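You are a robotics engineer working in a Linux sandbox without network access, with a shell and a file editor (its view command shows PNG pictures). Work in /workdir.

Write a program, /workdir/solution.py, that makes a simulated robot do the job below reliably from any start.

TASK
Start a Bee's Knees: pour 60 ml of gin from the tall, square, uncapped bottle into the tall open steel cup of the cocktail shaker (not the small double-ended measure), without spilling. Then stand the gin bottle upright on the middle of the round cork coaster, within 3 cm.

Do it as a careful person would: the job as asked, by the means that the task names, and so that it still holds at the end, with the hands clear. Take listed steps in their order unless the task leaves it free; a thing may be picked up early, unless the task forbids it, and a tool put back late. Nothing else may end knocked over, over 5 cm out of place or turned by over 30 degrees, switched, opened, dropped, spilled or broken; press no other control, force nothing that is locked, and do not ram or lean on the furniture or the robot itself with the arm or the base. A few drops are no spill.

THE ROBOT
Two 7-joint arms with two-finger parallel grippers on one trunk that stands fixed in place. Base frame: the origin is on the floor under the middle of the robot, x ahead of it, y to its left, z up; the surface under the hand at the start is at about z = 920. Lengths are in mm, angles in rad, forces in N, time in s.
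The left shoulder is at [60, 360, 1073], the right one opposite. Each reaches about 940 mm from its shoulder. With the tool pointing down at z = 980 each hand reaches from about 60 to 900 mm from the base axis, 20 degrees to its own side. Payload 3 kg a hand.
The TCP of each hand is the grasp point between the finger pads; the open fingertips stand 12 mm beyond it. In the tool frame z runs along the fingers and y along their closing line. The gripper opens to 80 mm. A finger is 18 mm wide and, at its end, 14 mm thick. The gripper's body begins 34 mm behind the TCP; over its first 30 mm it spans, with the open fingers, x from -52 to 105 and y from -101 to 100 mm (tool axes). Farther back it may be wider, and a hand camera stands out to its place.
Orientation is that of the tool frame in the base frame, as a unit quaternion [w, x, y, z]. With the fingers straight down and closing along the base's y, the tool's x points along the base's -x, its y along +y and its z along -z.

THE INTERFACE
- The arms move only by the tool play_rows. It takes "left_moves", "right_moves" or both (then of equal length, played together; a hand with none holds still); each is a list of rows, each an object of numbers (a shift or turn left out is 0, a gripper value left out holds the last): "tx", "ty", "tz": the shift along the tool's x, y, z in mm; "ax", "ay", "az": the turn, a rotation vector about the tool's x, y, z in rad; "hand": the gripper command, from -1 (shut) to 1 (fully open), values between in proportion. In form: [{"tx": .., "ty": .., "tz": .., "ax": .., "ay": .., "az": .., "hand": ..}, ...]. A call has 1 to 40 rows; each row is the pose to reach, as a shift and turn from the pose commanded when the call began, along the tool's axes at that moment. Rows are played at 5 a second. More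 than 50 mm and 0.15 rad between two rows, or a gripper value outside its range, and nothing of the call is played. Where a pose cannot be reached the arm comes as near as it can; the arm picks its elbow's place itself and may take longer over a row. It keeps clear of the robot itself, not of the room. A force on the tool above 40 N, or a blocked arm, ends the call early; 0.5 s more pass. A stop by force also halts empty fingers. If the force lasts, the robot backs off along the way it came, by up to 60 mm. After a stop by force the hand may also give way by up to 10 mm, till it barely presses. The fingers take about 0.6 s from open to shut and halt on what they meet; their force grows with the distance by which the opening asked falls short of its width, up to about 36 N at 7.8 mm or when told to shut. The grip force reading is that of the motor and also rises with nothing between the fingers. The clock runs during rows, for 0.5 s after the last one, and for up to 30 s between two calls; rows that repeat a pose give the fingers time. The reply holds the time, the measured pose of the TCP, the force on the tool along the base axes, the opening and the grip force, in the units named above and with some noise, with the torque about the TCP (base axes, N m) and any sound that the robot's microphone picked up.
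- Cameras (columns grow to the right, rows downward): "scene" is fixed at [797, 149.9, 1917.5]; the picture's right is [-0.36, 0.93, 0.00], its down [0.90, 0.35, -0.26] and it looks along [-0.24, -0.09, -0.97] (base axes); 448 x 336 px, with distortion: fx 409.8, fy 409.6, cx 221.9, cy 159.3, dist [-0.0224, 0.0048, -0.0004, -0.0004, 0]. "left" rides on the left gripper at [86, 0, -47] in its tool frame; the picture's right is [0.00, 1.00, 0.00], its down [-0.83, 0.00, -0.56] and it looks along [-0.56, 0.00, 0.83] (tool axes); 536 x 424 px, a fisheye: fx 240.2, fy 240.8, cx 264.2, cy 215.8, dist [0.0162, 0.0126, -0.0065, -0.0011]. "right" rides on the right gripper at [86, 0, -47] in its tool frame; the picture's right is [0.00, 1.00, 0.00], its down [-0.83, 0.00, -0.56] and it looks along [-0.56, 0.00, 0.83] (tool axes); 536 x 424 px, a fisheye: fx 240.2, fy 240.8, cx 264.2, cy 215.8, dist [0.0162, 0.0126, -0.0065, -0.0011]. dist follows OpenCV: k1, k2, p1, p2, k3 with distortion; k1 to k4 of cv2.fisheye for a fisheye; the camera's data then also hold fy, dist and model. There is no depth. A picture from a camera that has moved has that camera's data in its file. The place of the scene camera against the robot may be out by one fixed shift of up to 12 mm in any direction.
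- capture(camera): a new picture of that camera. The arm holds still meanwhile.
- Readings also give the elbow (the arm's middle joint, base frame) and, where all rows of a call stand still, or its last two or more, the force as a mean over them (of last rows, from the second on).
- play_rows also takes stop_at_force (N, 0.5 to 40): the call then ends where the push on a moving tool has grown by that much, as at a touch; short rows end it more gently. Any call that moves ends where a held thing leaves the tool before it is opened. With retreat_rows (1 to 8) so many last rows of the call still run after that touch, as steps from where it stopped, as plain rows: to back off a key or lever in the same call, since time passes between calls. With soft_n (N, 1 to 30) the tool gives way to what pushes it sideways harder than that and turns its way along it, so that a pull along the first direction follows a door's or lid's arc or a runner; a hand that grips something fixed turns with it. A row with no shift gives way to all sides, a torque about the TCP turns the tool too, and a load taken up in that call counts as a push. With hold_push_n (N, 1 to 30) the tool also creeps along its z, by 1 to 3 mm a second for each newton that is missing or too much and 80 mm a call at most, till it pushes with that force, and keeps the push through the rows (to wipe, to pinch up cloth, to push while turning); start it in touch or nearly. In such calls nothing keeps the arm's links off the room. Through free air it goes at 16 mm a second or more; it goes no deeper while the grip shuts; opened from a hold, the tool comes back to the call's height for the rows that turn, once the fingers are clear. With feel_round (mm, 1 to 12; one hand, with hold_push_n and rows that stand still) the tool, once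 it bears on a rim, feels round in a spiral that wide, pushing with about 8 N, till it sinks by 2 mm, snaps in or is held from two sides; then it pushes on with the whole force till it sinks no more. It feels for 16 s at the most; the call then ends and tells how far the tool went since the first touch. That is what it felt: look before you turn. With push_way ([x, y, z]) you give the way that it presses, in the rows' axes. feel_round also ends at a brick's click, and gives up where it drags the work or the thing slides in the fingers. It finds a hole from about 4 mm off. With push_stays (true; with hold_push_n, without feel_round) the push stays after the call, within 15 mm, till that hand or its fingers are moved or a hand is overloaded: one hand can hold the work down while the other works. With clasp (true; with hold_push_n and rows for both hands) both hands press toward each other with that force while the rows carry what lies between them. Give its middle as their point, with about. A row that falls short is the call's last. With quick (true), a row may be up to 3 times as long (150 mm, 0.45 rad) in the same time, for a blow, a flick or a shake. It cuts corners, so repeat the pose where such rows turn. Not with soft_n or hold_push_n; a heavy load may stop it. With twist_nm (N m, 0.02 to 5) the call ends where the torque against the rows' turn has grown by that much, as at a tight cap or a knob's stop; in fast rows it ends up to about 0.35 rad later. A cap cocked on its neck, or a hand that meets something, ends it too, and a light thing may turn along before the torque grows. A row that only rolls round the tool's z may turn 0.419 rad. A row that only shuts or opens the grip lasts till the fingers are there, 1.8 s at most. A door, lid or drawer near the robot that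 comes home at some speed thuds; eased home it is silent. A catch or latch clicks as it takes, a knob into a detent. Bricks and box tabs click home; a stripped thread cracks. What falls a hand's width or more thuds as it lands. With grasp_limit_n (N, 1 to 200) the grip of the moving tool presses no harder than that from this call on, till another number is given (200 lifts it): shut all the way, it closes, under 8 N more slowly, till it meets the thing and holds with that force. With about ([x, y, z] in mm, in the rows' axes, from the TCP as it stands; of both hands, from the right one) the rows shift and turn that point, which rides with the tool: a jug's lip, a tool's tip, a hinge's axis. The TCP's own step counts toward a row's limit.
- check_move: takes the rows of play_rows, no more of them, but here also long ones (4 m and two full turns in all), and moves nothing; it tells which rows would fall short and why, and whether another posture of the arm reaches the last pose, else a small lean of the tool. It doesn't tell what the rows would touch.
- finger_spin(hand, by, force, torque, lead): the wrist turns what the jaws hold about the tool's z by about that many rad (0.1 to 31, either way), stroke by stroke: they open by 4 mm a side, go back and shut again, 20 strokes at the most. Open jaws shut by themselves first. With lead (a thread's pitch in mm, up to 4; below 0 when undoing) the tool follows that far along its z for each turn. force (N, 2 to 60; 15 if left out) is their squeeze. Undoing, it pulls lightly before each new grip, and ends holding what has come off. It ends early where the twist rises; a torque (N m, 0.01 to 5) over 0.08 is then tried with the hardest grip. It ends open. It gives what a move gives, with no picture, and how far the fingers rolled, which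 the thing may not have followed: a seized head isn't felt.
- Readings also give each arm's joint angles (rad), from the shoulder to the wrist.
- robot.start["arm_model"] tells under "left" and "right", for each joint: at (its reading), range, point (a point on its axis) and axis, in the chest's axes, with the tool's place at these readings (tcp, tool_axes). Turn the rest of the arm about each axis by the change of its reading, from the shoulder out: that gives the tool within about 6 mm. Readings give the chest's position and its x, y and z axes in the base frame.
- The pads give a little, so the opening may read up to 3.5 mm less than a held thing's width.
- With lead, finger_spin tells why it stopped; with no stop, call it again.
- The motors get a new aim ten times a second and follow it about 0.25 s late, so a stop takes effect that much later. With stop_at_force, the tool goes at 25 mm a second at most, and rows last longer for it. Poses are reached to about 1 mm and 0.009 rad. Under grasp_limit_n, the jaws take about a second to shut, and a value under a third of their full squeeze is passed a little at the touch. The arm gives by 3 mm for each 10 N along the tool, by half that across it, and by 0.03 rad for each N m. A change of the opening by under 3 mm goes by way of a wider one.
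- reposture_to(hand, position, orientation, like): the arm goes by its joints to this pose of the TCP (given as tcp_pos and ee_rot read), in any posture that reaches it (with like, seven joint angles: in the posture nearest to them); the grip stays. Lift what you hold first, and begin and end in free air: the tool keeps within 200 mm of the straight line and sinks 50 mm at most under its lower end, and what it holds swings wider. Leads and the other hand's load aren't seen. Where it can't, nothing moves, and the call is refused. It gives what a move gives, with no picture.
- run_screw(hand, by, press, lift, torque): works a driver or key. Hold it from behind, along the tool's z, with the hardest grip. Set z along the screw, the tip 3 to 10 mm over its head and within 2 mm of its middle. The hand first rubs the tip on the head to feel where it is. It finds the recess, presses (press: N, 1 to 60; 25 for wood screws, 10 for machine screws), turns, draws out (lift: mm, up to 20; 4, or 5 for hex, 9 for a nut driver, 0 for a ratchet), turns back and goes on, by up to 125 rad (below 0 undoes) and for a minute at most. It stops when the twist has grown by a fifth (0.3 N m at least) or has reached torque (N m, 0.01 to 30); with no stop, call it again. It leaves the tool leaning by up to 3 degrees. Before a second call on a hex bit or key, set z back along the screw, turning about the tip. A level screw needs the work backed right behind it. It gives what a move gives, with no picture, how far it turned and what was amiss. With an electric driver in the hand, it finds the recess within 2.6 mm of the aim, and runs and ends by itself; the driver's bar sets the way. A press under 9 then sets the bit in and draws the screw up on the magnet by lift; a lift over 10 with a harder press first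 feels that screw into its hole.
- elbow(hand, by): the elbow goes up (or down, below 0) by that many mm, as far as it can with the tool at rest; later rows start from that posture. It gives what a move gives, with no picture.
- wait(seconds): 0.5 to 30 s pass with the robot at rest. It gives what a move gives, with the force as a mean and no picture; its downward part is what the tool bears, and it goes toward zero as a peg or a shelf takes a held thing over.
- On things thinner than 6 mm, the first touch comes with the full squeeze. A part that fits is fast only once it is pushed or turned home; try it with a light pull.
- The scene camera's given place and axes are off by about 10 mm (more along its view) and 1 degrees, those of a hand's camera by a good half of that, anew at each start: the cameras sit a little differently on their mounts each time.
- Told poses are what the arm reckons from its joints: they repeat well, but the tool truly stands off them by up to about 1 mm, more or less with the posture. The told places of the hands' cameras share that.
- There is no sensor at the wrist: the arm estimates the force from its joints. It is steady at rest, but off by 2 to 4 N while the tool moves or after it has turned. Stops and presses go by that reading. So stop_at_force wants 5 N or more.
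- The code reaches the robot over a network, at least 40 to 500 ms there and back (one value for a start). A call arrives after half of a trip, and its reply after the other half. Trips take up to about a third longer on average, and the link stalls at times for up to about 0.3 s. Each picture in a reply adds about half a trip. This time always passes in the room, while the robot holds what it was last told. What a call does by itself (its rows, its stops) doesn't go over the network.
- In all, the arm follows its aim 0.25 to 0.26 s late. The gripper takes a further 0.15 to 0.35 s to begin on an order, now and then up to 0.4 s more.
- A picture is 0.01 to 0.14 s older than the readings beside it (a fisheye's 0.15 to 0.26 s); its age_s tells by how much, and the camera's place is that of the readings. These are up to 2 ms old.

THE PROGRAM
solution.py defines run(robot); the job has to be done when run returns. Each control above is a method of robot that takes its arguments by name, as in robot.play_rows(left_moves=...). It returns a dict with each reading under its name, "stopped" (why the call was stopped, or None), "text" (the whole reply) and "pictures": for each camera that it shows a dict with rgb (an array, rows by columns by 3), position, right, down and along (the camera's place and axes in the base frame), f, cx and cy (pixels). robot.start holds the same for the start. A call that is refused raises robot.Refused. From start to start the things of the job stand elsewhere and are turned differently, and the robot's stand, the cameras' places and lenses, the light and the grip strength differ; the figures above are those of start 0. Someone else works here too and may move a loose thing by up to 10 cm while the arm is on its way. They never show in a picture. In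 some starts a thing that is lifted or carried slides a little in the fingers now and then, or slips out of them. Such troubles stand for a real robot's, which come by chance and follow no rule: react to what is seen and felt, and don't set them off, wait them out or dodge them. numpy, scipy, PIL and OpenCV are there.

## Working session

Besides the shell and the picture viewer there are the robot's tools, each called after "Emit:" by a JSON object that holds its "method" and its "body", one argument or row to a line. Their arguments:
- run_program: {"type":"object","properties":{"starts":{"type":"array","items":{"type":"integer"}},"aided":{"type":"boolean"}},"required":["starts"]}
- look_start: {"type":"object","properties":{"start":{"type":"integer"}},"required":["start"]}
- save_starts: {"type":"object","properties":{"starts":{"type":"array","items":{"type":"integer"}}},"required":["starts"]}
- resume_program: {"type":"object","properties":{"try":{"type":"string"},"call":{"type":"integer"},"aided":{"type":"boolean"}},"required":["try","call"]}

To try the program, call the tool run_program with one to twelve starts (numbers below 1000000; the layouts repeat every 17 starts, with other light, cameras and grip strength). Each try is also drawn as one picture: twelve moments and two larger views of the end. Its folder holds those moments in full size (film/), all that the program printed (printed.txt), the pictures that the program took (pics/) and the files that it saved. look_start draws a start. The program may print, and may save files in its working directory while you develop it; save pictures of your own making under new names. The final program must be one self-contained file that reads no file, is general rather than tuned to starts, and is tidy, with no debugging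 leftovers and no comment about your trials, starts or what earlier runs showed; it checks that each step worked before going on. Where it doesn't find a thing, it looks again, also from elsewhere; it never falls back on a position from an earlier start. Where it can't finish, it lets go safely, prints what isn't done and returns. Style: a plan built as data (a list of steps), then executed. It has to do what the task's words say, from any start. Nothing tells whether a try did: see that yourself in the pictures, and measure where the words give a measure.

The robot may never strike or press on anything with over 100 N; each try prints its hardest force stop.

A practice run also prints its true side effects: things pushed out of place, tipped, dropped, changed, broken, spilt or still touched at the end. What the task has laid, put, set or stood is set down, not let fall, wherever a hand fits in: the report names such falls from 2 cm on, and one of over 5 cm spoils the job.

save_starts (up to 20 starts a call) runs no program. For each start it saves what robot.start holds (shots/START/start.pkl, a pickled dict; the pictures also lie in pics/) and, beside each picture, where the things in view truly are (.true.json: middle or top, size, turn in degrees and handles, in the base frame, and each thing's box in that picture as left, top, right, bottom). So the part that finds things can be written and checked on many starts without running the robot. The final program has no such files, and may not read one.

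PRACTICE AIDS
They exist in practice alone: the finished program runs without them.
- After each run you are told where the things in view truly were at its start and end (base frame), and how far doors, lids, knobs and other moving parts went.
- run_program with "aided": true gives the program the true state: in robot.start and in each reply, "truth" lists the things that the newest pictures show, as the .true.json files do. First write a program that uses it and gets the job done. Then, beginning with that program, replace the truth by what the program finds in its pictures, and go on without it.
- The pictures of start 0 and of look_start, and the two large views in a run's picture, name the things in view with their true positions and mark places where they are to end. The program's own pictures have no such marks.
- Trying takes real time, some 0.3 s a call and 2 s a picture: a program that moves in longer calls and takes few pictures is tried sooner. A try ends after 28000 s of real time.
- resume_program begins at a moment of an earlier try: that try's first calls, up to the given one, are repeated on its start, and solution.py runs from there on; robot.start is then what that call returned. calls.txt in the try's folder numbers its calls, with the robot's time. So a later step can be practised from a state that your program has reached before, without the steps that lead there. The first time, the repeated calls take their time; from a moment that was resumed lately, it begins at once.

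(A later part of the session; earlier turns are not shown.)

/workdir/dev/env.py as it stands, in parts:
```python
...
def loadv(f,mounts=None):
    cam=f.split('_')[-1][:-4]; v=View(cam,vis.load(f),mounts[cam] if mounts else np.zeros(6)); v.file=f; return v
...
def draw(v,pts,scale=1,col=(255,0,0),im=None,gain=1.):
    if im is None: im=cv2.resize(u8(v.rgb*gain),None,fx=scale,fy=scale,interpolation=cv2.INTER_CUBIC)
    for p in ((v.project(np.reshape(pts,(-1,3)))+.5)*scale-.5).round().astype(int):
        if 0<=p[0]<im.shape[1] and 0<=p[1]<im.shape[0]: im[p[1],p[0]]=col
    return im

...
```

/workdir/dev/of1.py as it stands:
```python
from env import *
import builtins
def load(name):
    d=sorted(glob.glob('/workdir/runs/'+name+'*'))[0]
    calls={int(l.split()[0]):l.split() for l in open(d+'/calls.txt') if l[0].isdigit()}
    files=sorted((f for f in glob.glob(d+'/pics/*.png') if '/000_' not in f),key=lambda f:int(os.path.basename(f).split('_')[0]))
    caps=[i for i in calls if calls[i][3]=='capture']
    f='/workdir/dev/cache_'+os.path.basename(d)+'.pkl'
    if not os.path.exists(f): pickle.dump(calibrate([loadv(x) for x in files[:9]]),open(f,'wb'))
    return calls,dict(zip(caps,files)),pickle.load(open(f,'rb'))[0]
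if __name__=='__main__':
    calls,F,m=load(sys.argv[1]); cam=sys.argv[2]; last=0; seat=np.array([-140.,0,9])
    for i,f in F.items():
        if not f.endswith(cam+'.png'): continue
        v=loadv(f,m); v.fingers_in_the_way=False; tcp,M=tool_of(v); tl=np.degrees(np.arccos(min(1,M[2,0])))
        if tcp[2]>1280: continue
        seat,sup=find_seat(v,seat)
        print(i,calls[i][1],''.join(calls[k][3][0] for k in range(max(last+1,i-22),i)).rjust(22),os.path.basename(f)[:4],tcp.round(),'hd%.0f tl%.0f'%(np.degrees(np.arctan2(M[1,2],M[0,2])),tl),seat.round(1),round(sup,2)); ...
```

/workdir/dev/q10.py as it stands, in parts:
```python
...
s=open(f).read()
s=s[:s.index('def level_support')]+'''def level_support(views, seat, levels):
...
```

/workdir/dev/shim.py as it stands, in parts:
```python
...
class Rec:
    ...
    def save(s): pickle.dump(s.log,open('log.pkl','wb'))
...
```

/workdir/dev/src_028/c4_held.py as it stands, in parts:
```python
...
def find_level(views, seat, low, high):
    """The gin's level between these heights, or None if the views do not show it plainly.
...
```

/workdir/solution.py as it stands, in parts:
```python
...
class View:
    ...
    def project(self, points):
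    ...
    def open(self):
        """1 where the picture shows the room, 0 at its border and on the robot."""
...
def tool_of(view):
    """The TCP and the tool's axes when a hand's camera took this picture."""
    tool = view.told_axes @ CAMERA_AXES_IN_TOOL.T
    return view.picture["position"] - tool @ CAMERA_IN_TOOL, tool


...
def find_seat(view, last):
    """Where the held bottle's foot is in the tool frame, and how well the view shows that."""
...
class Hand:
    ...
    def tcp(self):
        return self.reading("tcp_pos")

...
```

View /workdir/runs/028_start930006/film.png

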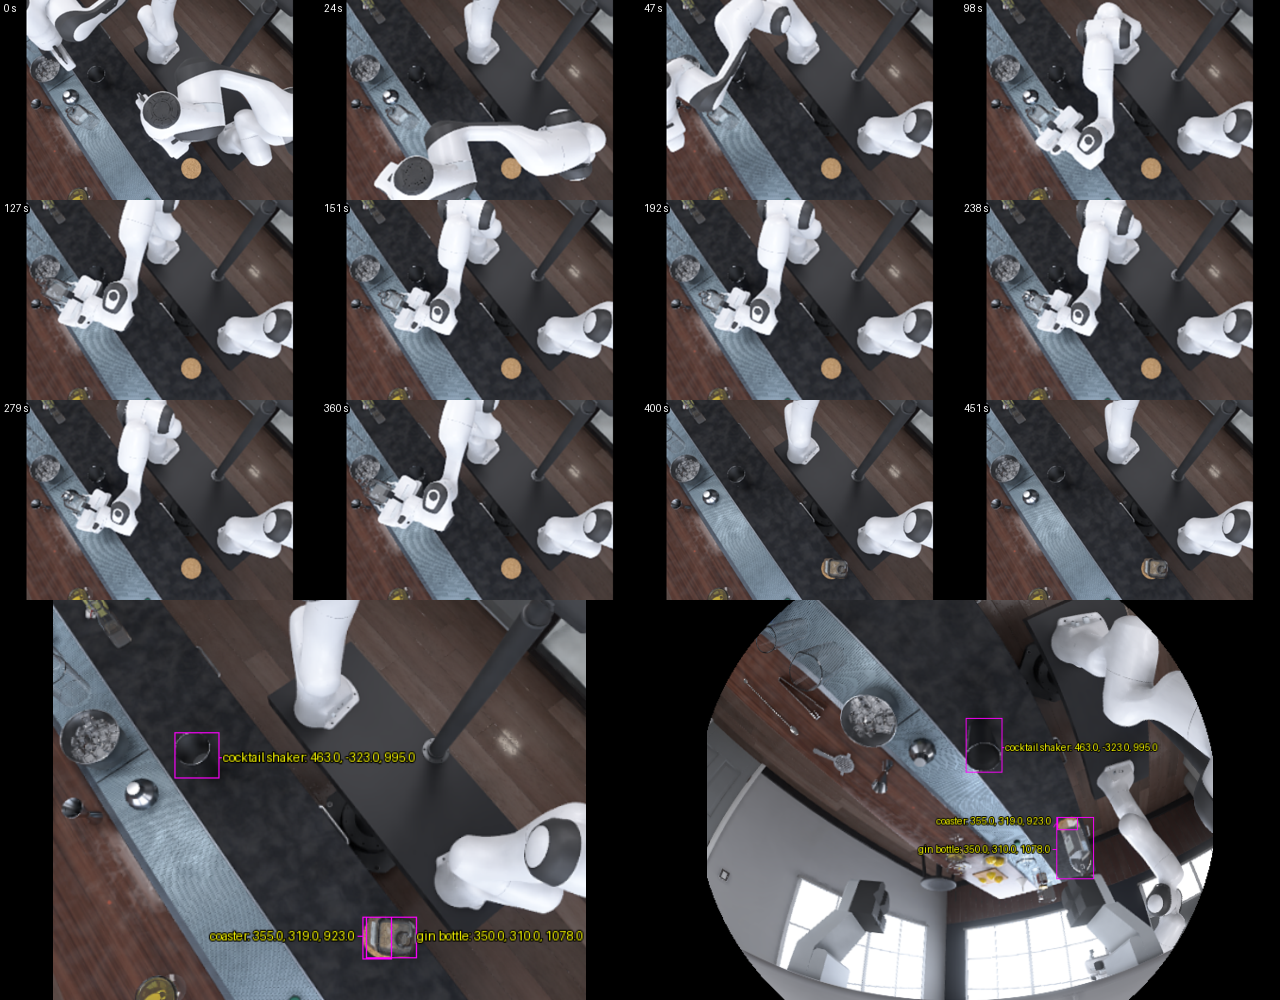

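```bash
cd /workdir/dev; cmp ../solution.py final_028.py && echo same; cat > hg3.py <<'E'
from of1 import *
ims=[]
for name,own,others in [('028_start930002','495_right',['494_left','496_scene']),('028_start930004','393_right',['392_left','394_scene']),('028_start930006','283_right',['282_left','284_scene'])]:
    calls,F,m=load(name); P=f'/workdir/runs/{name}/pics/'
    v=loadv(P+own+'.png',m); v.fingers_in_the_way=False; tcp,M=tool_of(v)
    seat,sup=find_seat(v,np.array([-(tcp[2]-944),0,9])); print(name,seat,sup)
    for o in others:
        w=loadv(P+o+'.png',m); foot=tcp+M@seat
        pts=[foot+M@[h,y,z] for h in np.arange(0,200,12) for y in(-36,36) for z in(-36,36)]+[foot+M@[304,14*np.cos(a),14*np.sin(a)] for a in np.arange(0,6.3,.4)]
        im=draw(w,pts,5,gain=1.5); c=(w.project((foot+M@[150,0,0])[None])[0]*5).astype(int)
        ims.append(np.array(Image.fromarray(im).crop((c[0]-220,c[1]-220,c[0]+220,c[1]+220))))
Image.fromarray(np.vstack([np.hstack(ims[0::2]),np.hstack(ims[1::2])])).save('/tmp/lean028.png')
E
python hg3.py
```

```text
same
028_start930002 [-155.5   -0.3    6.7] 0.25692183731113877
028_start930004 [-147.4    0.     7. ] 0.2404514846641211
028_start930006 [-159.    -0.3    7.4] 0.20078159645517427
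```

View /tmp/lean028.png

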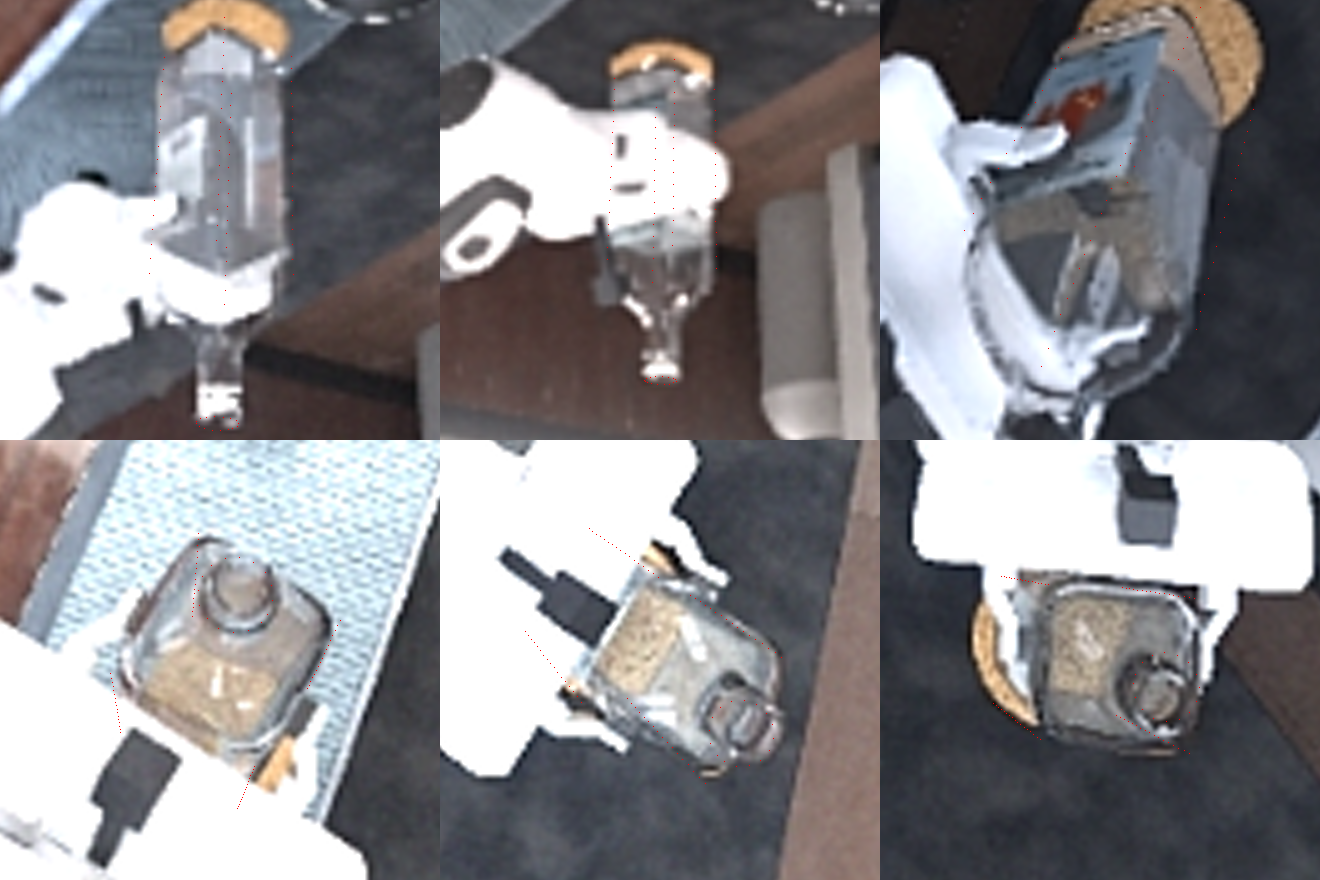

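Emit:
{"method": "run_program", "body": {
  "starts": [930007,930008,930009,930010,930011,930012,930013,930014,930015,930016,930017,930018]
}}

```text
start 930007: the program ran to its end; ended at 340 s after 207 calls; force stops 0; side effects: none; picture: runs/029_start930007/film.png
truly, at the start (base frame, mm): gin bottle middle [787.0, 106.0, 1072.0], turned -29.0 degrees; cocktail shaker middle [524.0, 97.0, 995.0], turned -176.0 degrees; coaster middle [679.0, -97.0, 923.0], turned 157.0 degrees; cocktail glass middle [456.0, -206.0, 979.0], turned -90.0 degrees; coupe glass middle [385.0, -305.0, 979.0], turned -90.0 degrees; jigger middle [515.0, 285.0, 978.0], turned -90.0 degrees
truly, at the end (base frame, mm): gin bottle middle [677.0, -101.0, 1078.0], turned -10.0 degrees; cocktail shaker middle [524.0, 97.0, 995.0], turned -176.0 degrees; coaster middle [679.0, -97.0, 923.0], turned 157.0 degrees
Done: 59 ml are poured, and the bottle stands 0 mm from the coaster's middle.

start 930008: the program ran to its end; ended at 446 s after 277 calls; force stops 0; side effects: none; picture: runs/029_start930008/film.png
truly, at the start (base frame, mm): gin bottle middle [407.0, -65.0, 1072.0], turned 111.0 degrees; cocktail shaker middle [872.0, 201.0, 995.0], turned -9.0 degrees; coaster middle [873.0, -207.0, 923.0], turned 159.0 degrees; cocktail glass middle [456.0, -206.0, 979.0], turned -90.0 degrees; coupe glass middle [385.0, -305.0, 979.0], turned -90.0 degrees; jigger middle [515.0, 285.0, 978.0], turned -90.0 degrees
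truly, at the end (base frame, mm): gin bottle middle [874.0, -208.0, 1078.0], turned 160.0 degrees; cocktail shaker middle [872.0, 201.0, 995.0], turned -8.0 degrees; coaster middle [873.0, -207.0, 923.0], turned 159.0 degrees
truly, parts that move: empty swing-top bottle stopper turns from 0 (shut) to 180 (open) degrees: -0 at the start, -0 to -0 on the way, -0 at the end
Done: 60 ml are poured, and the bottle stands 0 mm from the coaster's middle.

start 930009: the program ran to its end; ended at 524 s after 329 calls; force stops 0; side effects: none; picture: runs/029_start930009/film.png
truly, at the start (base frame, mm): gin bottle middle [515.0, 93.0, 1072.0], turned -30.0 degrees; cocktail shaker middle [823.0, 147.0, 995.0], turned 158.0 degrees; coaster middle [892.0, -90.0, 923.0], turned -90.0 degrees; jigger middle [565.0, 285.0, 978.0], turned -90.0 degrees; ice cube middle [667.0, 434.0, 984.0], turned 5.0 degrees; ice cube middle [707.0, 400.0, 986.0], turned -51.0 degrees; ice cube middle [645.0, 418.0, 962.0], turned 93.0 degrees; ice cube middle [629.0, 451.0, 962.0], turned -159.0 degrees; ice cube middle [708.0, 432.0, 986.0], turned -23.0 degrees; ice cube middle [660.0, 466.0, 976.0], turned 50.0 degrees; ice cube middle [678.0, 417.0, 961.0], turned 121.0 degrees; cocktail strainer middle [426.0, 430.0, 925.0], turned 110.0 degrees; ice cube middle [732.0, 416.0, 986.0], turned -125.0 degrees; ice cube middle [698.0, 397.0, 961.0], turned -167.0 degrees; ice cube middle [694.0, 479.0, 986.0], turned 88.0 degrees; cocktail glass middle [506.0, -206.0, 979.0], turned -90.0 degrees
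truly, at the end (base frame, mm): gin bottle middle [891.0, -93.0, 1078.0], turned 0.0 degrees; cocktail shaker middle [823.0, 147.0, 995.0], turned 158.0 degrees; coaster middle [892.0, -90.0, 923.0], turned -90.0 degrees
truly, parts that move: middle bar drawer slides from 0 (shut) to 320 (open) mm: 0 at the start, 0 to 0 on the way, 0 at the end
Done: 60 ml are poured, and the bottle stands 0 mm from the coaster's middle.

start 930010: the program ran to its end; ended at 537 s after 367 calls; force stops 0; side effects: none; picture: runs/029_start930010/film.png
truly, at the start (base frame, mm): gin bottle middle [837.0, -160.0, 1072.0], turned 149.0 degrees; cocktail shaker middle [671.0, -201.0, 995.0], turned 31.0 degrees; coaster middle [600.0, 251.0, 923.0], turned -131.0 degrees
truly, at the end (base frame, mm): gin bottle middle [596.0, 256.0, 1078.0], turned 144.0 degrees; cocktail shaker middle [671.0, -201.0, 995.0], turned 31.0 degrees; coaster middle [601.0, 251.0, 923.0], turned -131.0 degrees
truly, parts that move: honey syrup bottle lever turns from 0 (shut) to 135 (open) degrees: 25 at the start, 25 to 25 on the way, 25 at the end; middle bar drawer slides from 0 (shut) to 320 (open) mm: 0 at the start, 0 to 0 on the way, 0 at the end
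Done: 59 ml are poured, and the bottle stands 2 mm from the coaster's middle.

start 930011: the program ran to its end; ended at 576 s after 378 calls; force stops 0; side effects: none; picture: runs/029_start930011/film.png
truly, at the start (base frame, mm): gin bottle middle [820.0, -67.0, 1072.0], turned -44.0 degrees; cocktail shaker middle [728.0, 58.0, 995.0], turned 99.0 degrees; coaster middle [856.0, -265.0, 923.0], turned -50.0 degrees; lemon middle [561.0, -395.0, 951.0]; coupe glass middle [435.0, -255.0, 979.0], turned -90.0 degrees; lemon middle [585.0, -444.0, 953.0]; lemon dish middle [570.0, -420.0, 939.0], turned -90.0 degrees; cocktail glass middle [506.0, -156.0, 979.0], turned -90.0 degrees; gin bottle cap middle [730.0, -360.0, 929.0], turned -90.0 degrees
truly, at the end (base frame, mm): gin bottle middle [857.0, -264.0, 1078.0], turned -50.0 degrees; cocktail shaker middle [728.0, 58.0, 995.0], turned 99.0 degrees; coaster middle [856.0, -265.0, 923.0], turned -50.0 degrees
truly, parts that move: empty swing-top bottle stopper turns from 0 (shut) to 180 (open) degrees: -0 at the start, -0 to -0 on the way, -0 at the end
Could not pour the gin into the shaker's cup: the bottle has slipped.
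Done: 62 ml are poured, and the bottle stands 0 mm from the coaster's middle.

start 930012: the program ran to its end; ended at 421 s after 246 calls; force stops 0; side effects: none; picture: runs/029_start930012/film.png
truly, at the start (base frame, mm): gin bottle middle [518.0, -24.0, 1072.0], turned -104.0 degrees; cocktail shaker middle [976.0, 237.0, 995.0], turned -173.0 degrees; coaster middle [746.0, -190.0, 923.0], turned -63.0 degrees; cocktail glass middle [556.0, -206.0, 979.0], turned -90.0 degrees; coupe glass middle [485.0, -305.0, 979.0], turned -90.0 degrees; lemon middle [612.0, -445.0, 951.0]; jigger middle [615.0, 285.0, 978.0], turned -90.0 degrees
truly, at the end (base frame, mm): gin bottle middle [746.0, -186.0, 1078.0], turned -76.0 degrees; cocktail shaker middle [976.0, 237.0, 995.0], turned -173.0 degrees; coaster middle [746.0, -190.0, 923.0], turned -63.0 degrees
truly, parts that move: middle bar drawer slides from 0 (shut) to 320 (open) mm: 0 at the start, 0 to 0 on the way, 0 at the end
Done: 61 ml are poured, and the bottle stands 0 mm from the coaster's middle.

start 930013: the program ran to its end; ended at 394 s after 202 calls; force stops 0; side effects: none; picture: runs/029_start930013/film.png
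truly, at the start (base frame, mm): gin bottle middle [519.0, 36.0, 1072.0], turned 173.0 degrees; cocktail shaker middle [777.0, 143.0, 995.0], turned -101.0 degrees; coaster middle [805.0, -136.0, 923.0], turned -10.0 degrees; jigger middle [515.0, 285.0, 978.0], turned -90.0 degrees; ice cube middle [657.0, 400.0, 986.0], turned -51.0 degrees; ice cube middle [616.0, 434.0, 984.0], turned 5.0 degrees; ice cube middle [658.0, 432.0, 986.0], turned -23.0 degrees; ice cube middle [595.0, 418.0, 962.0], turned 93.0 degrees; shaker lid middle [653.0, 260.0, 956.0], turned -90.0 degrees; ice cube middle [682.0, 416.0, 986.0], turned -125.0 degrees; ice cube middle [648.0, 397.0, 961.0], turned -167.0 degrees; ice cube middle [628.0, 418.0, 961.0], turned 121.0 degrees; ice cube middle [610.0, 466.0, 976.0], turned 50.0 degrees; ice cube middle [579.0, 451.0, 962.0], turned -159.0 degrees; ice cube middle [644.0, 479.0, 986.0], turned 88.0 degrees; cocktail glass middle [456.0, -206.0, 979.0], turned -90.0 degrees
truly, at the end (base frame, mm): gin bottle middle [803.0, -132.0, 1078.0], turned 141.0 degrees; cocktail shaker middle [777.0, 143.0, 995.0], turned -101.0 degrees; coaster middle [805.0, -136.0, 923.0], turned -10.0 degrees
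truly, parts that move: empty swing-top bottle stopper turns from 0 (shut) to 180 (open) degrees: -0 at the start, -0 to -0 on the way, -0 at the end; empty swing-top bottle bail turns from 0 (shut) to 170 (open) degrees: -0 at the start, -0 to -0 on the way, -0 at the end; empty swing-top bottle lever turns from 0 (shut) to 135 (open) degrees: -0 at the start, -0 to -0 on the way, -0 at the end
Done: 58 ml are poured, and the bottle stands 2 mm from the coaster's middle.

start 930014: the program ran to its end; ended at 586 s after 361 calls; force stops 0; side effects: none; picture: runs/029_start930014/film.png
truly, at the start (base frame, mm): gin bottle middle [477.0, -62.0, 1072.0], turned -117.0 degrees; cocktail shaker middle [760.0, -31.0, 995.0], turned 80.0 degrees; coaster middle [927.0, -101.0, 923.0], turned 166.0 degrees; coupe glass middle [435.0, -305.0, 979.0], turned -90.0 degrees; cocktail glass middle [506.0, -206.0, 979.0], turned -90.0 degrees; jigger middle [565.0, 285.0, 978.0], turned -90.0 degrees
truly, at the end (base frame, mm): gin bottle middle [927.0, -100.0, 1078.0], turned -124.0 degrees; cocktail shaker middle [760.0, -31.0, 995.0], turned 80.0 degrees; coaster middle [927.0, -101.0, 923.0], turned 166.0 degrees
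Done: 59 ml are poured, and the bottle stands 1 mm from the coaster's middle.

start 930015: the program ran to its end; ended at 662 s after 377 calls; force stops 0; side effects: none; picture: runs/029_start930015/film.png
truly, at the start (base frame, mm): gin bottle middle [498.0, -148.0, 1072.0], turned -101.0 degrees; cocktail shaker middle [469.0, 92.0, 995.0], turned -89.0 degrees; coaster middle [235.0, 146.0, 923.0], turned -121.0 degrees; cocktail glass middle [744.0, 206.0, 979.0], turned 90.0 degrees; shaker lid middle [547.0, -260.0, 956.0], turned 90.0 degrees; ice cube middle [543.0, -400.0, 986.0], turned 129.0 degrees; ice cube middle [518.0, -416.0, 986.0], turned 55.0 degrees; gin bottle cap middle [520.0, 410.0, 929.0], turned 90.0 degrees; coupe glass middle [815.0, 305.0, 979.0], turned 90.0 degrees
truly, at the end (base frame, mm): gin bottle middle [237.0, 147.0, 1078.0], turned -62.0 degrees; cocktail shaker middle [469.0, 92.0, 995.0], turned -89.0 degrees; coaster middle [235.0, 146.0, 923.0], turned -121.0 degrees
truly, parts that move: honey syrup bottle lever turns from 0 (shut) to 135 (open) degrees: 25 at the start, 25 to 25 on the way, 25 at the end; middle bar drawer slides from 0 (shut) to 320 (open) mm: 0 at the start, 0 to 0 on the way, 0 at the end; empty swing-top bottle stopper turns from 0 (shut) to 180 (open) degrees: -0 at the start, -0 to -0 on the way, -0 at the end
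Could not pour the gin into the shaker's cup: the bottle has slipped.
Could not pour the gin into the shaker's cup: the bottle has slipped.
Done: 60 ml are poured, and the bottle stands 1 mm from the coaster's middle.

start 930016: the program ran to its end; ended at 351 s after 228 calls; force stops 0; side effects: none; picture: runs/029_start930016/film.png
truly, at the start (base frame, mm): gin bottle middle [564.0, 8.0, 1072.0], turned -162.0 degrees; cocktail shaker middle [424.0, -99.0, 995.0], turned 96.0 degrees; coaster middle [277.0, 121.0, 923.0], turned 21.0 degrees; gin bottle cap middle [520.0, 310.0, 929.0], turned 90.0 degrees; lemon middle [688.0, 345.0, 951.0]; lemon middle [665.0, 394.0, 953.0]; cocktail glass middle [744.0, 106.0, 979.0], turned 90.0 degrees; lemon dish middle [680.0, 370.0, 939.0], turned 90.0 degrees; coupe glass middle [815.0, 205.0, 979.0], turned 90.0 degrees; shaker lid middle [547.0, -360.0, 956.0], turned 90.0 degrees
truly, at the end (base frame, mm): gin bottle middle [277.0, 122.0, 1078.0], turned 125.0 degrees; cocktail shaker middle [424.0, -99.0, 995.0], turned 96.0 degrees; coaster middle [277.0, 121.0, 923.0], turned 21.0 degrees; empty swing-top bottle stopper middle [545.0, 695.0, 1113.0], turned to -0.0 degrees (shut 0.0, open 180.0)
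truly, parts that move: empty swing-top bottle stopper turns from 0 (shut) to 180 (open) degrees: -0 at the start, -0 to -0 on the way, -0 at the end; empty swing-top bottle bail turns from 0 (shut) to 170 (open) degrees: -0 at the start, -0 to -0 on the way, -0 at the end; empty swing-top bottle lever turns from 0 (shut) to 135 (open) degrees: -0 at the start, -0 to -0 on the way, -0 at the end
Done: 62 ml are poured, and the bottle stands 1 mm from the coaster's middle.

start 930017: the program ran to its end; ended at 503 s after 267 calls; force stops 0; side effects: none; picture: runs/029_start930017/film.png
truly, at the start (base frame, mm): gin bottle middle [888.0, -10.0, 1072.0], turned 113.0 degrees; cocktail shaker middle [717.0, -222.0, 995.0], turned 28.0 degrees; coaster middle [488.0, 162.0, 923.0], turned -137.0 degrees
truly, at the end (base frame, mm): gin bottle middle [488.0, 161.0, 1078.0], turned 154.0 degrees; cocktail shaker middle [717.0, -222.0, 995.0], turned 28.0 degrees; coaster middle [488.0, 162.0, 923.0], turned -138.0 degrees
truly, parts that move: middle bar drawer slides from 0 (shut) to 320 (open) mm: 0 at the start, 0 to 0 on the way, 0 at the end; empty swing-top bottle stopper turns from 0 (shut) to 180 (open) degrees: -0 at the start, -0 to -0 on the way, -0 at the end; empty swing-top bottle bail turns from 0 (shut) to 170 (open) degrees: -0 at the start, -0 to -0 on the way, -0 at the end; empty swing-top bottle lever turns from 0 (shut) to 135 (open) degrees: -0 at the start, -0 to -0 on the way, -0 at the end
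Done: 61 ml are poured, and the bottle stands 1 mm from the coaster's middle.

start 930018: the program ran to its end; ended at 650 s after 425 calls; force stops 0; side effects: none; picture: runs/029_start930018/film.png
truly, at the start (base frame, mm): gin bottle middle [719.0, -88.0, 1072.0], turned -8.0 degrees; cocktail shaker middle [847.0, 188.0, 995.0], turned 154.0 degrees; coaster middle [717.0, -219.0, 923.0], turned 112.0 degrees; cocktail glass middle [506.0, -206.0, 979.0], turned -90.0 degrees; coupe glass middle [435.0, -305.0, 979.0], turned -90.0 degrees
truly, at the end (base frame, mm): gin bottle middle [715.0, -214.0, 1078.0], turned -64.0 degrees; cocktail shaker middle [847.0, 188.0, 995.0], turned 154.0 degrees; coaster middle [717.0, -219.0, 923.0], turned 112.0 degrees
truly, parts that move: empty swing-top bottle stopper turns from 0 (shut) to 180 (open) degrees: -0 at the start, -0 to -0 on the way, -0 at the end; empty swing-top bottle bail turns from 0 (shut) to 170 (open) degrees: -0 at the start, -0 to -0 on the way, -0 at the end; empty swing-top bottle lever turns from 0 (shut) to 135 (open) degrees: -0 at the start, -0 to -0 on the way, -0 at the end
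Could not pour the gin into the shaker's cup: the bottle has slipped.
Done: 59 ml are poured, and the bottle stands 1 mm from the coaster's middle.
```

```bash
cd /workdir/dev; cat of4.py of7.py; (python of4.py 028 > a.txt 2>&1 &  python of4.py 029 > b.txt 2>&1; wait); python of7.py 028 | cut -c1-220; python of7.py 029 | cut -c1-220
```

```text
from of1 import *
def triples(name):
    calls,F,m=load(name); V=[]; seat=np.array([-140.,0,9])
    import json
    for i,f in F.items():
        if f.endswith('scene.png'): continue
        j=json.load(open(f[:-3]+'json')); A=np.column_stack([j[k] for k in('right','down','along')])@CAMERA_AXES_IN_TOOL.T; tcp=j['position']-A@CAMERA_IN_TOOL
        if tcp[2]<1200: V.append((i,f,np.degrees(np.arccos(min(1,A[2,0]))),tcp))
    last=0
    for k in range(1,len(V)-1):
        if abs(V[k][2]-15)<2 and abs(V[k+1][2]-30)<2:
            vs=[loadv(x[1],m) for x in V[k-1:k+2]]
            for v in vs: v.fingers_in_the_way=False
            seat=find_seat(vs[0],seat)[0]; s2=find_seat(vs[2],seat)[0]
            tips=sum(calls[j][3]=='wait' and 1.9<float(calls[j][1])-float(calls[j-1][1])<3.6 and calls[j+1][3]=='play_rows' and calls[j-1][3]=='reposture_to' and calls[j+2][3]=='reposture_to' for j in range(max(last,2),V[k][0])); last=V[k][0]
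            se=V[k-1][3][2]+seat[0]-920; rest=se<12; se*=rest
            L=np.arange(155,200,.1); S=[]; sign=np.sign(tool_of(vs[2])[1][2,1])
            wall=section(np.zeros(100),sign*np.radians(np.arange(-99,100,2.)),WALL)
            for view in vs:
                tcp,tool=tool_of(view); axes=tool@BOTTLE_IN_TOOL
                edge=(wall-np.outer(wall@axes[2]/axes[2,2],UP))@axes.T
                pts=tcp+tool@seat+edge+(L-se)[:,None,None]*axes[:,2]
                S.append(view.support(pts,.3*np.gradient(edge,axis=0),1.).reshape(len(L),20,5).mean(2))
            yield dict(run=name,i=V[k-1][0],files=[x[1] for x in V[k-1:k+2]],seat=seat,slide=seat[0]-s2[0],se=se,rest=rest,tips=tips,S=np.float32(S))
if __name__=='__main__':
    for p in sys.argv[1:]:
        R=[]
        for d in sorted(glob.glob('/workdir/runs/'+p+'*')):
            if not os.path.exists(d+'/calls.txt'): continue
            try: R+=list(triples(os.path.basename(d)))
            except Exception as e: print(d,repr(e))
        pickle.dump(R,open('reads_'+p+'.pkl','wb')); print(p,len(R))
from of6 import *
for run,g in itertools.groupby(good,lambda r:r['run']):
    g=list(g); e=np.array([est(r,'mix',0,20,6,'trim')-.068*np.clip(r['slid'],0,12)*r['rest'] for r in g])
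    if run[:3] in sys.argv[1:]: print(run[:3],run[9:],'%.1f'%e[0],' '.join(('%.1f'%((e[0]-x)*4.75))+('(s%.0f)'%r['slid'] if r['slid']>3 else '') for x,r in zip(e,g)))
028 820015 185.8 0.0 29.1(s3) 45.2(s4) 56.7(s9) 59.4
028 930002 187.4 0.0(s14) 25.6 46.3(s7) 57.2(s7) 64.7(s12)
028 930003 186.3 0.0 29.4 45.6 53.9 60.1
028 930004 180.7 0.0 19.7(s6) 26.7(s10) 29.6 34.2
028 930005 186.1 0.0 28.4 42.4 57.9
028 930006 186.6 0.0(s12) 29.0(s13) 42.3(s9) 54.6(s14) 58.2(s14)
029 930007 185.8 0.0 34.4 51.1 55.7(s5) 57.7(s8)
029 930008 185.5 0.0 33.1(s5) 47.9(s5) 55.5(s9) 61.9(s4)
029 930009 186.1 0.0 30.3(s5) 45.6(s8) 56.2(s12) 60.1
029 930010 185.3 0.0(s10) 29.8(s10) 48.8(s10) 55.0 59.1
029 930011 185.6 0.0 18.0 32.7(s4) 50.0(s7) 48.5 56.5 60.3(s7)
029 930012 185.4 0.0 24.5 43.1 58.5
029 930013 185.2 0.0 30.4 44.6 54.2 57.8
029 930014 186.2 0.0(s3) 29.8(s4) 38.5 51.7(s4) 51.2(s7) 66.8(s8)
029 930015 185.7 0.0 27.8 47.1 55.6 58.2(s6)
029 930016 185.4 0.0 29.9 49.7 55.4 56.6 62.0
029 930017 184.9 0.0 31.3 48.6 55.6 61.5
029 930018 185.3 0.0(s9) 21.0(s11) 34.3 52.1(s4) 58.0(s5)
```

```bash
cd /workdir; python - <<'E'
import glob
from PIL import Image,ImageDraw
ds=sorted(glob.glob('runs/028_*')+glob.glob('runs/029_*'))
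o=Image.new('RGB',(5*384,4*288))
for k,d in enumerate(ds):
    im=Image.open(d+'/film.png').convert('RGB').crop((53,600,586,1000)).resize((384,288)); ImageDraw.Draw(im).text((4,4),d[-6:],fill=(255,255,255))
    o.paste(im,(k%5*384,k//5*288))
o.save('/tmp/ends029.png')
E
cmp solution.py runs/029_start930018/solution.py && echo tested build; grep -nE "open\(|pickle|truth|DEV|imwrite|\.save" solution.py
```

```text
tested build
583:    def open(self):
```

View /tmp/ends029.png

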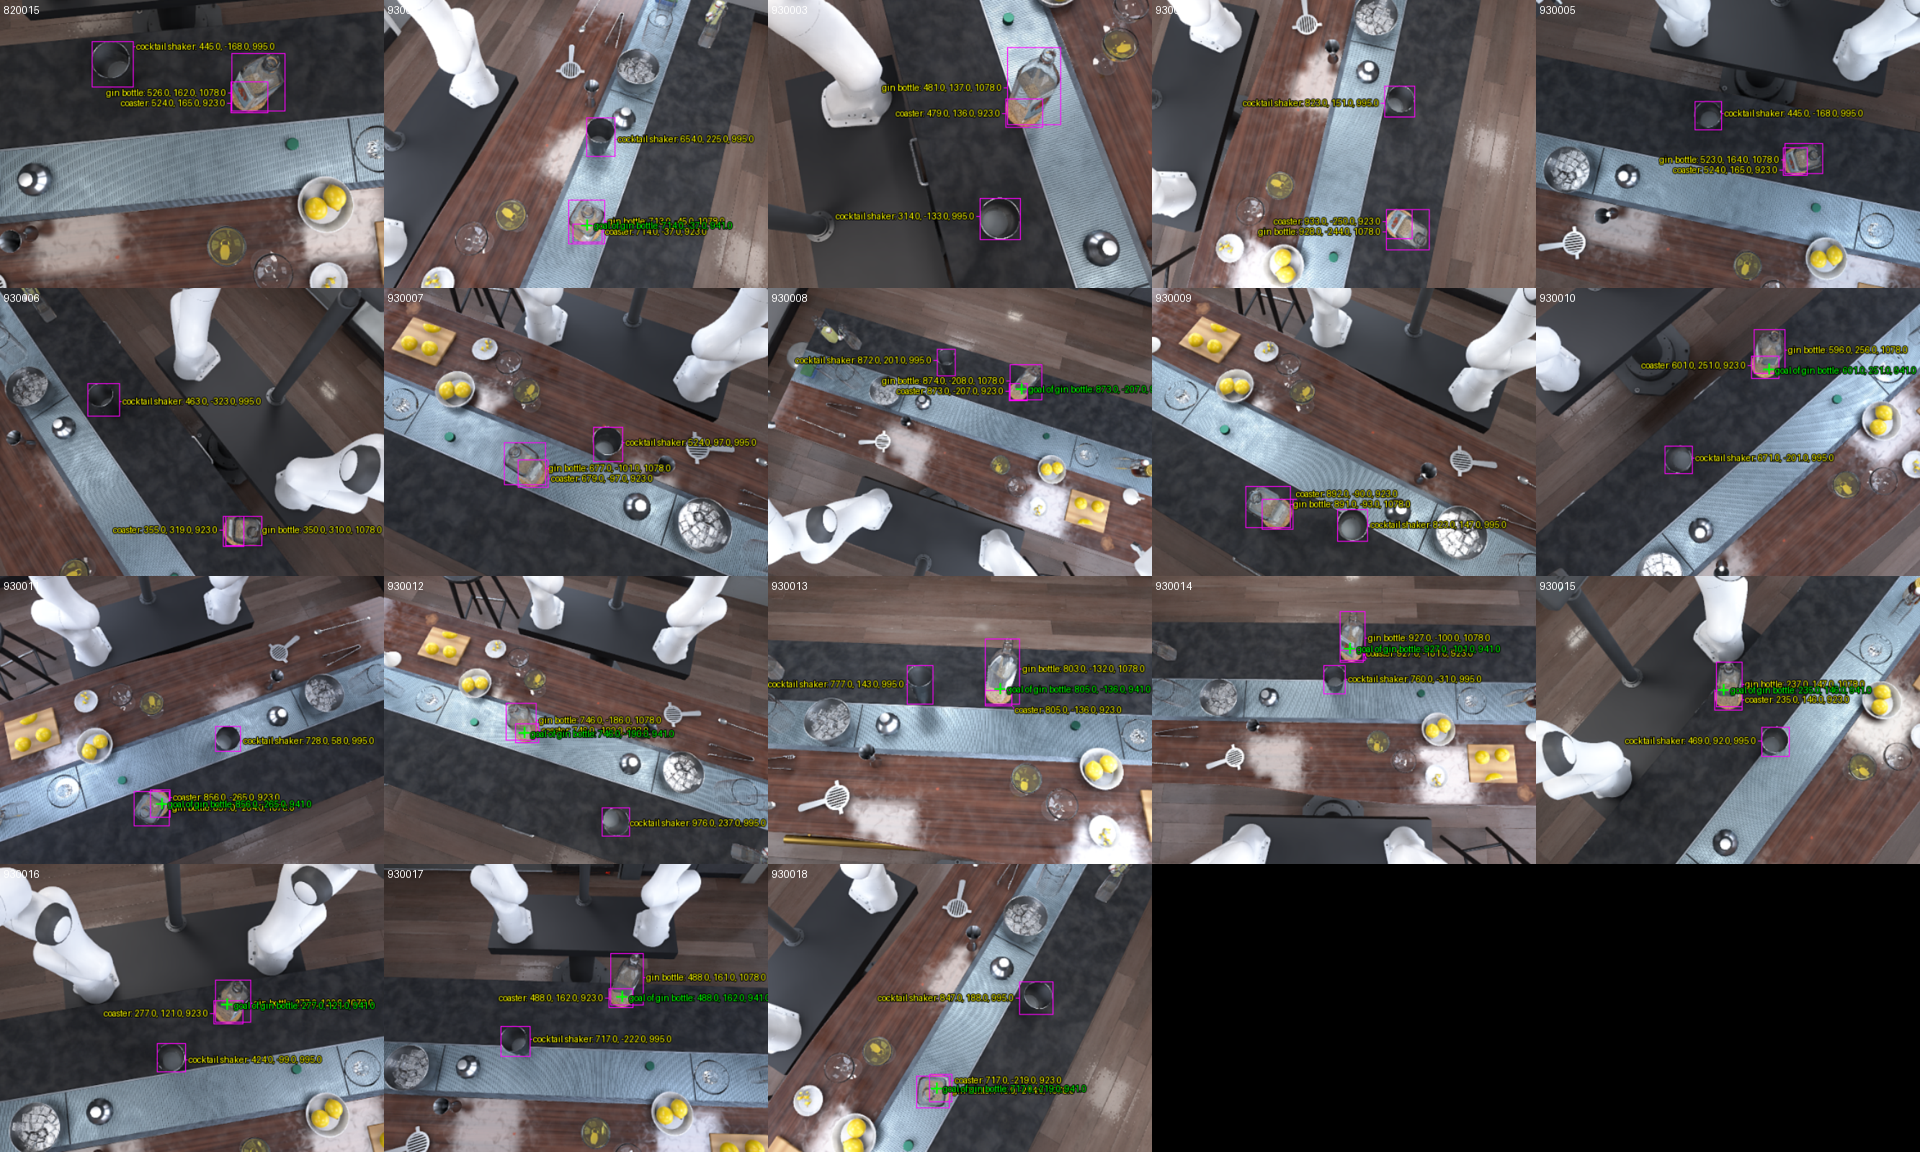

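```bash
cd /workdir/dev; grep -n "good" of5.py of6.py | head -4; cat > hg4.py <<'E'
from of1 import *
ims=[]
for p,n in (('028','930004'),('029','930014')):
    for r in pickle.load(open(f'reads_{p}.pkl','rb')):
        if not r['run'].endswith(n): continue
        m=load(r['run'])[2]; vs=[loadv(f,m) for f in r['files']]
        for v in vs: v.fingers_in_the_way=False
        lv=find_level(vs,r['seat'],165-r['se'],192-r['se'])
        L=np.arange(155,200,.1); k=(L>166)&(L<192)
        print(n,r['i'],'tips',r['tips'],'seat',r['seat'].round(1),'slide %.1f se %.1f'%(r['slide'],r['se']),r['rest'],'level',None if lv is None else round(lv+r['se']-.068*np.clip(-r['seat'][0]-140+r['se'],0,12)*r['rest'],1),'per view',[round(L[k][s.mean(1)[k].argmax()],1) for s in r['S']])
E
python hg4.py | grep -v READ; python of1.py 029_start930014 right | tail -32;  python of1.py 029_start930014 left | tail -32
```

```text
of5.py:14:good=[r for r in R if abs(r['slide'])<1]
of5.py:15:for r in good: r['band']=agg(r['S'],1,19,'trim').argmax()
of5.py:17:  print(len(R),len(good))
of5.py:20:    for r in good:
930004 138 tips 0 seat [-145.9   -0.1   10.9] slide 6.5 se 0.4 True level None per view [np.float64(186.5), np.float64(183.7), np.float64(175.9)]
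930004 154 tips 0 seat [-153.     0.    11.5] slide 5.0 se 0.6 True level 186.2 per view [np.float64(186.4), np.float64(188.8), np.float64(177.6)]
930004 183 tips 0 seat [-139.7   -0.4    5.4] slide 6.1 se 0.5 True level None per view [np.float64(186.0), np.float64(187.3), np.float64(177.2)]
930004 199 tips 0 seat [-153.5    0.1    8. ] slide -1.0 se 1.0 True level 186.7 per view [np.float64(186.7), np.float64(187.3), np.float64(183.8)]
930004 230 tips 1 seat [-139.5    0.4    4.3] slide 0.1 se 0.3 True level 180.7 per view [np.float64(180.5), np.float64(180.6), np.float64(179.4)]
930004 252 tips 1 seat [-145.6    0.2    5.6] slide -0.3 se 0.4 True level 176.6 per view [np.float64(176.8), np.float64(176.7), np.float64(175.4)]
930004 274 tips 1 seat [-149.1    0.3    6.4] slide -0.5 se 0.8 True level 175.2 per view [np.float64(175.3), np.float64(175.2), np.float64(174.0)]
930004 305 tips 1 seat [-140.1    0.3    4.4] slide -0.1 se 0.4 True level 174.5 per view [np.float64(174.1), np.float64(174.1), np.float64(173.5)]
930004 327 tips 1 seat [-140.3    0.3    4.4] slide -0.3 se 0.4 True level 173.6 per view [np.float64(173.3), np.float64(173.4), np.float64(172.7)]
930014 87 tips 0 seat [-143.3   -0.2   13.9] slide 0.0 se 0.0 True level 186.2 per view [np.float64(186.6), np.float64(185.9), np.float64(185.1)]
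930014 109 tips 1 seat [-143.2   -0.4   14.1] slide 0.3 se 0.4 True level 180.1 per view [np.float64(180.3), np.float64(180.1), np.float64(179.6)]
930014 131 tips 1 seat [-143.3   -0.4   14.1] slide 8.0 se 0.3 True level 176.4 per view [np.float64(176.4), np.float64(176.6), np.float64(169.1)]
930014 160 tips 0 seat [-145.8    1.4    7. ] slide 0.0 se -5.2 True level 178.1 per view [np.float64(175.4), np.float64(177.8), np.float64(178.6)]
930014 182 tips 1 seat [-145.8    1.4    7. ] slide -6.2 se -4.8 True level 176.0 per view [np.float64(175.3), np.float64(175.9), np.float64(176.7)]
930014 204 tips 1 seat [-147.     1.6    7.1] slide 0.8 se -3.2 True level 175.3 per view [np.float64(173.5), np.float64(175.5), np.float64(176.4)]
930014 224 tips 0 seat [-147.4    1.6    7.1] slide -0.1 se -0.0 True level 175.5 per view [np.float64(174.8), np.float64(175.7), np.float64(176.4)]
930014 246 tips 1 seat [-147.2   -0.3    9.2] slide 0.4 se 0.7 True level 172.2 per view [np.float64(172.0), np.float64(172.4), np.float64(172.0)]
322 523.2 rwcrrwcrrwcccrrrwcccpw 360_ [ 519.  105. 1175.] hd112 tl1 [-140.3    0.2    9.8] 0.04
325 529.7                     pw 363_ [ 526.  107. 1059.] hd112 tl1 [-159.7    0.    14.3] 0.11
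331 539.6                  ppppw 369_ [ 502.  167. 1077.] hd112 tl1 [-139.3   -0.3    8.6] 0.26
335 544.0                    pww 374_ [ 500.  166. 1138.] hd112 tl1 [-139.5   -0.4    8.4] 0.27
340 550.8                   prwc 379_ [ 772. -122. 1260.] hd56 tl1 [-152.3   -0.4    9.5] 0.3
343 552.5                     cw 382_ [ 772. -122. 1260.] hd56 tl1 [-152.3   -0.4    9.5] 0.3
347 564.9                    pwc 386_ [ 923. -105. 1095.] hd56 tl1 [-152.5   -0.3    9.6] 0.27
117 191.0                     rw 138_ [ 650.  103. 1106.] hd36 tl30 [-143.5   -0.5   14. ] 0.17
120 194.2                     rw 142_ [ 650.  103. 1105.] hd36 tl1 [-143.8   -0.3   13.9] 0.17
126 205.5                  rwprw 149_ [ 651.  103. 1105.] hd36 tl1 [-143.9   -0.4   13.9] 0.18
131 212.9                   pppw 154_ [ 650.  103. 1064.] hd36 tl1 [-144.    -0.4   13.9] 0.18
136 217.9                   rwrw 160_ [ 650.  103. 1105.] hd36 tl15 [-144.    -0.4   13.9] 0.19
139 220.4                     rw 163_ [ 651.  103. 1105.] hd36 tl30 [-151.3   -0.5   14.4] 0.15
146 228.9                 rppprw 171_ [ 650.  103. 1105.] hd36 tl1 [-156.6   -0.6   14.7] 0.17
156 244.8              ppppppppw 182_ [ 650.  105. 1077.] hd36 tl1 [-140.7   -0.5    8.3] 0.2
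160 251.0                    ppw 186_ [ 650.  106. 1061.] hd36 tl1 [-140.5   -1.5    8.1] 0.19
165 256.1                   rwrw 192_ [ 651.  103. 1105.] hd36 tl15 [-140.5   -1.5    8.1] 0.17
168 258.7                     rw 195_ [ 651.  103. 1105.] hd36 tl30 [-140.8   -1.6    8.1] 0.15
171 262.1                     rw 198_ [ 651.  103. 1104.] hd36 tl1 [-140.9   -1.4    8.1] 0.2
177 272.9                  rwprw 205_ [ 650.  103. 1105.] hd36 tl1 [-140.9   -1.5    8.1] 0.2
182 280.6                   pppw 210_ [ 651.  103. 1061.] hd36 tl1 [-140.4   -1.7    8.1] 0.19
187 285.7                   rwrw 216_ [ 650.  103. 1105.] hd36 tl15 [-141.2   -1.5    8.1] 0.17
190 288.3                     rw 219_ [ 651.  103. 1105.] hd36 tl30 [-140.5   -1.6    8.1] 0.15
193 291.6                     rw 222_ [ 651.  103. 1104.] hd36 tl1 [-140.6   -1.6    8.1] 0.2
199 302.5                  rwprw 229_ [ 651.  102. 1105.] hd36 tl1 [-143.    -0.6    9. ] 0.17
204 309.7                   pppw 234_ [ 651.  102. 1064.] hd36 tl1 [-142.9   -0.6    9. ] 0.15
209 314.9                   rwrw 240_ [ 651.  102. 1105.] hd36 tl15 [-142.3   -0.2    9. ] 0.13
212 317.5                     rw 243_ [ 650.  103. 1105.] hd36 tl30 [-143.5    0.     9.2] 0.17
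219 327.6                 rppprw 250_ [ 651.  102. 1104.] hd36 tl1 [-145.2    0.3    9.1] 0.15
224 335.1                   pppw 256_ [ 651.  102. 1067.] hd36 tl1 [-147.2   -0.4    9.1] 0.17
229 340.4                   rwrw 261_ [ 651.  103. 1105.] hd36 tl15 [-147.    -0.4    9.2] 0.16
232 343.0                     rw 264_ [ 651.  102. 1105.] hd36 tl30 [-147.3    0.     9.5] 0.17
235 346.2                     rw 267_ [ 650.  103. 1104.] hd36 tl1 [-147.4   -0.3    9.1] 0.18
241 357.1                  rwprw 274_ [ 651.  103. 1104.] hd36 tl0 [-147.3   -0.4    9.2] 0.18
246 364.4                   pppw 279_ [ 650.  103. 1068.] hd36 tl1 [-147.3   -0.3    9.2] 0.18
251 369.4                   rwrw 284_ [ 650.  103. 1104.] hd36 tl15 [-147.2   -0.3    9.2] 0.16
254 372.0                     rw 288_ [ 651.  103. 1104.] hd36 tl30 [-147.6    0.1    9.6] 0.17
263 384.3               rppprpww 297_ [ 651.  103. 1156.] hd36 tl0 [-147.7   -0.4    9. ] 0.2
267 419.6                    prw 302_ [ 493.  174. 1259.] hd22 tl1 [-147.3   -0.4    9.4] 0.18
```

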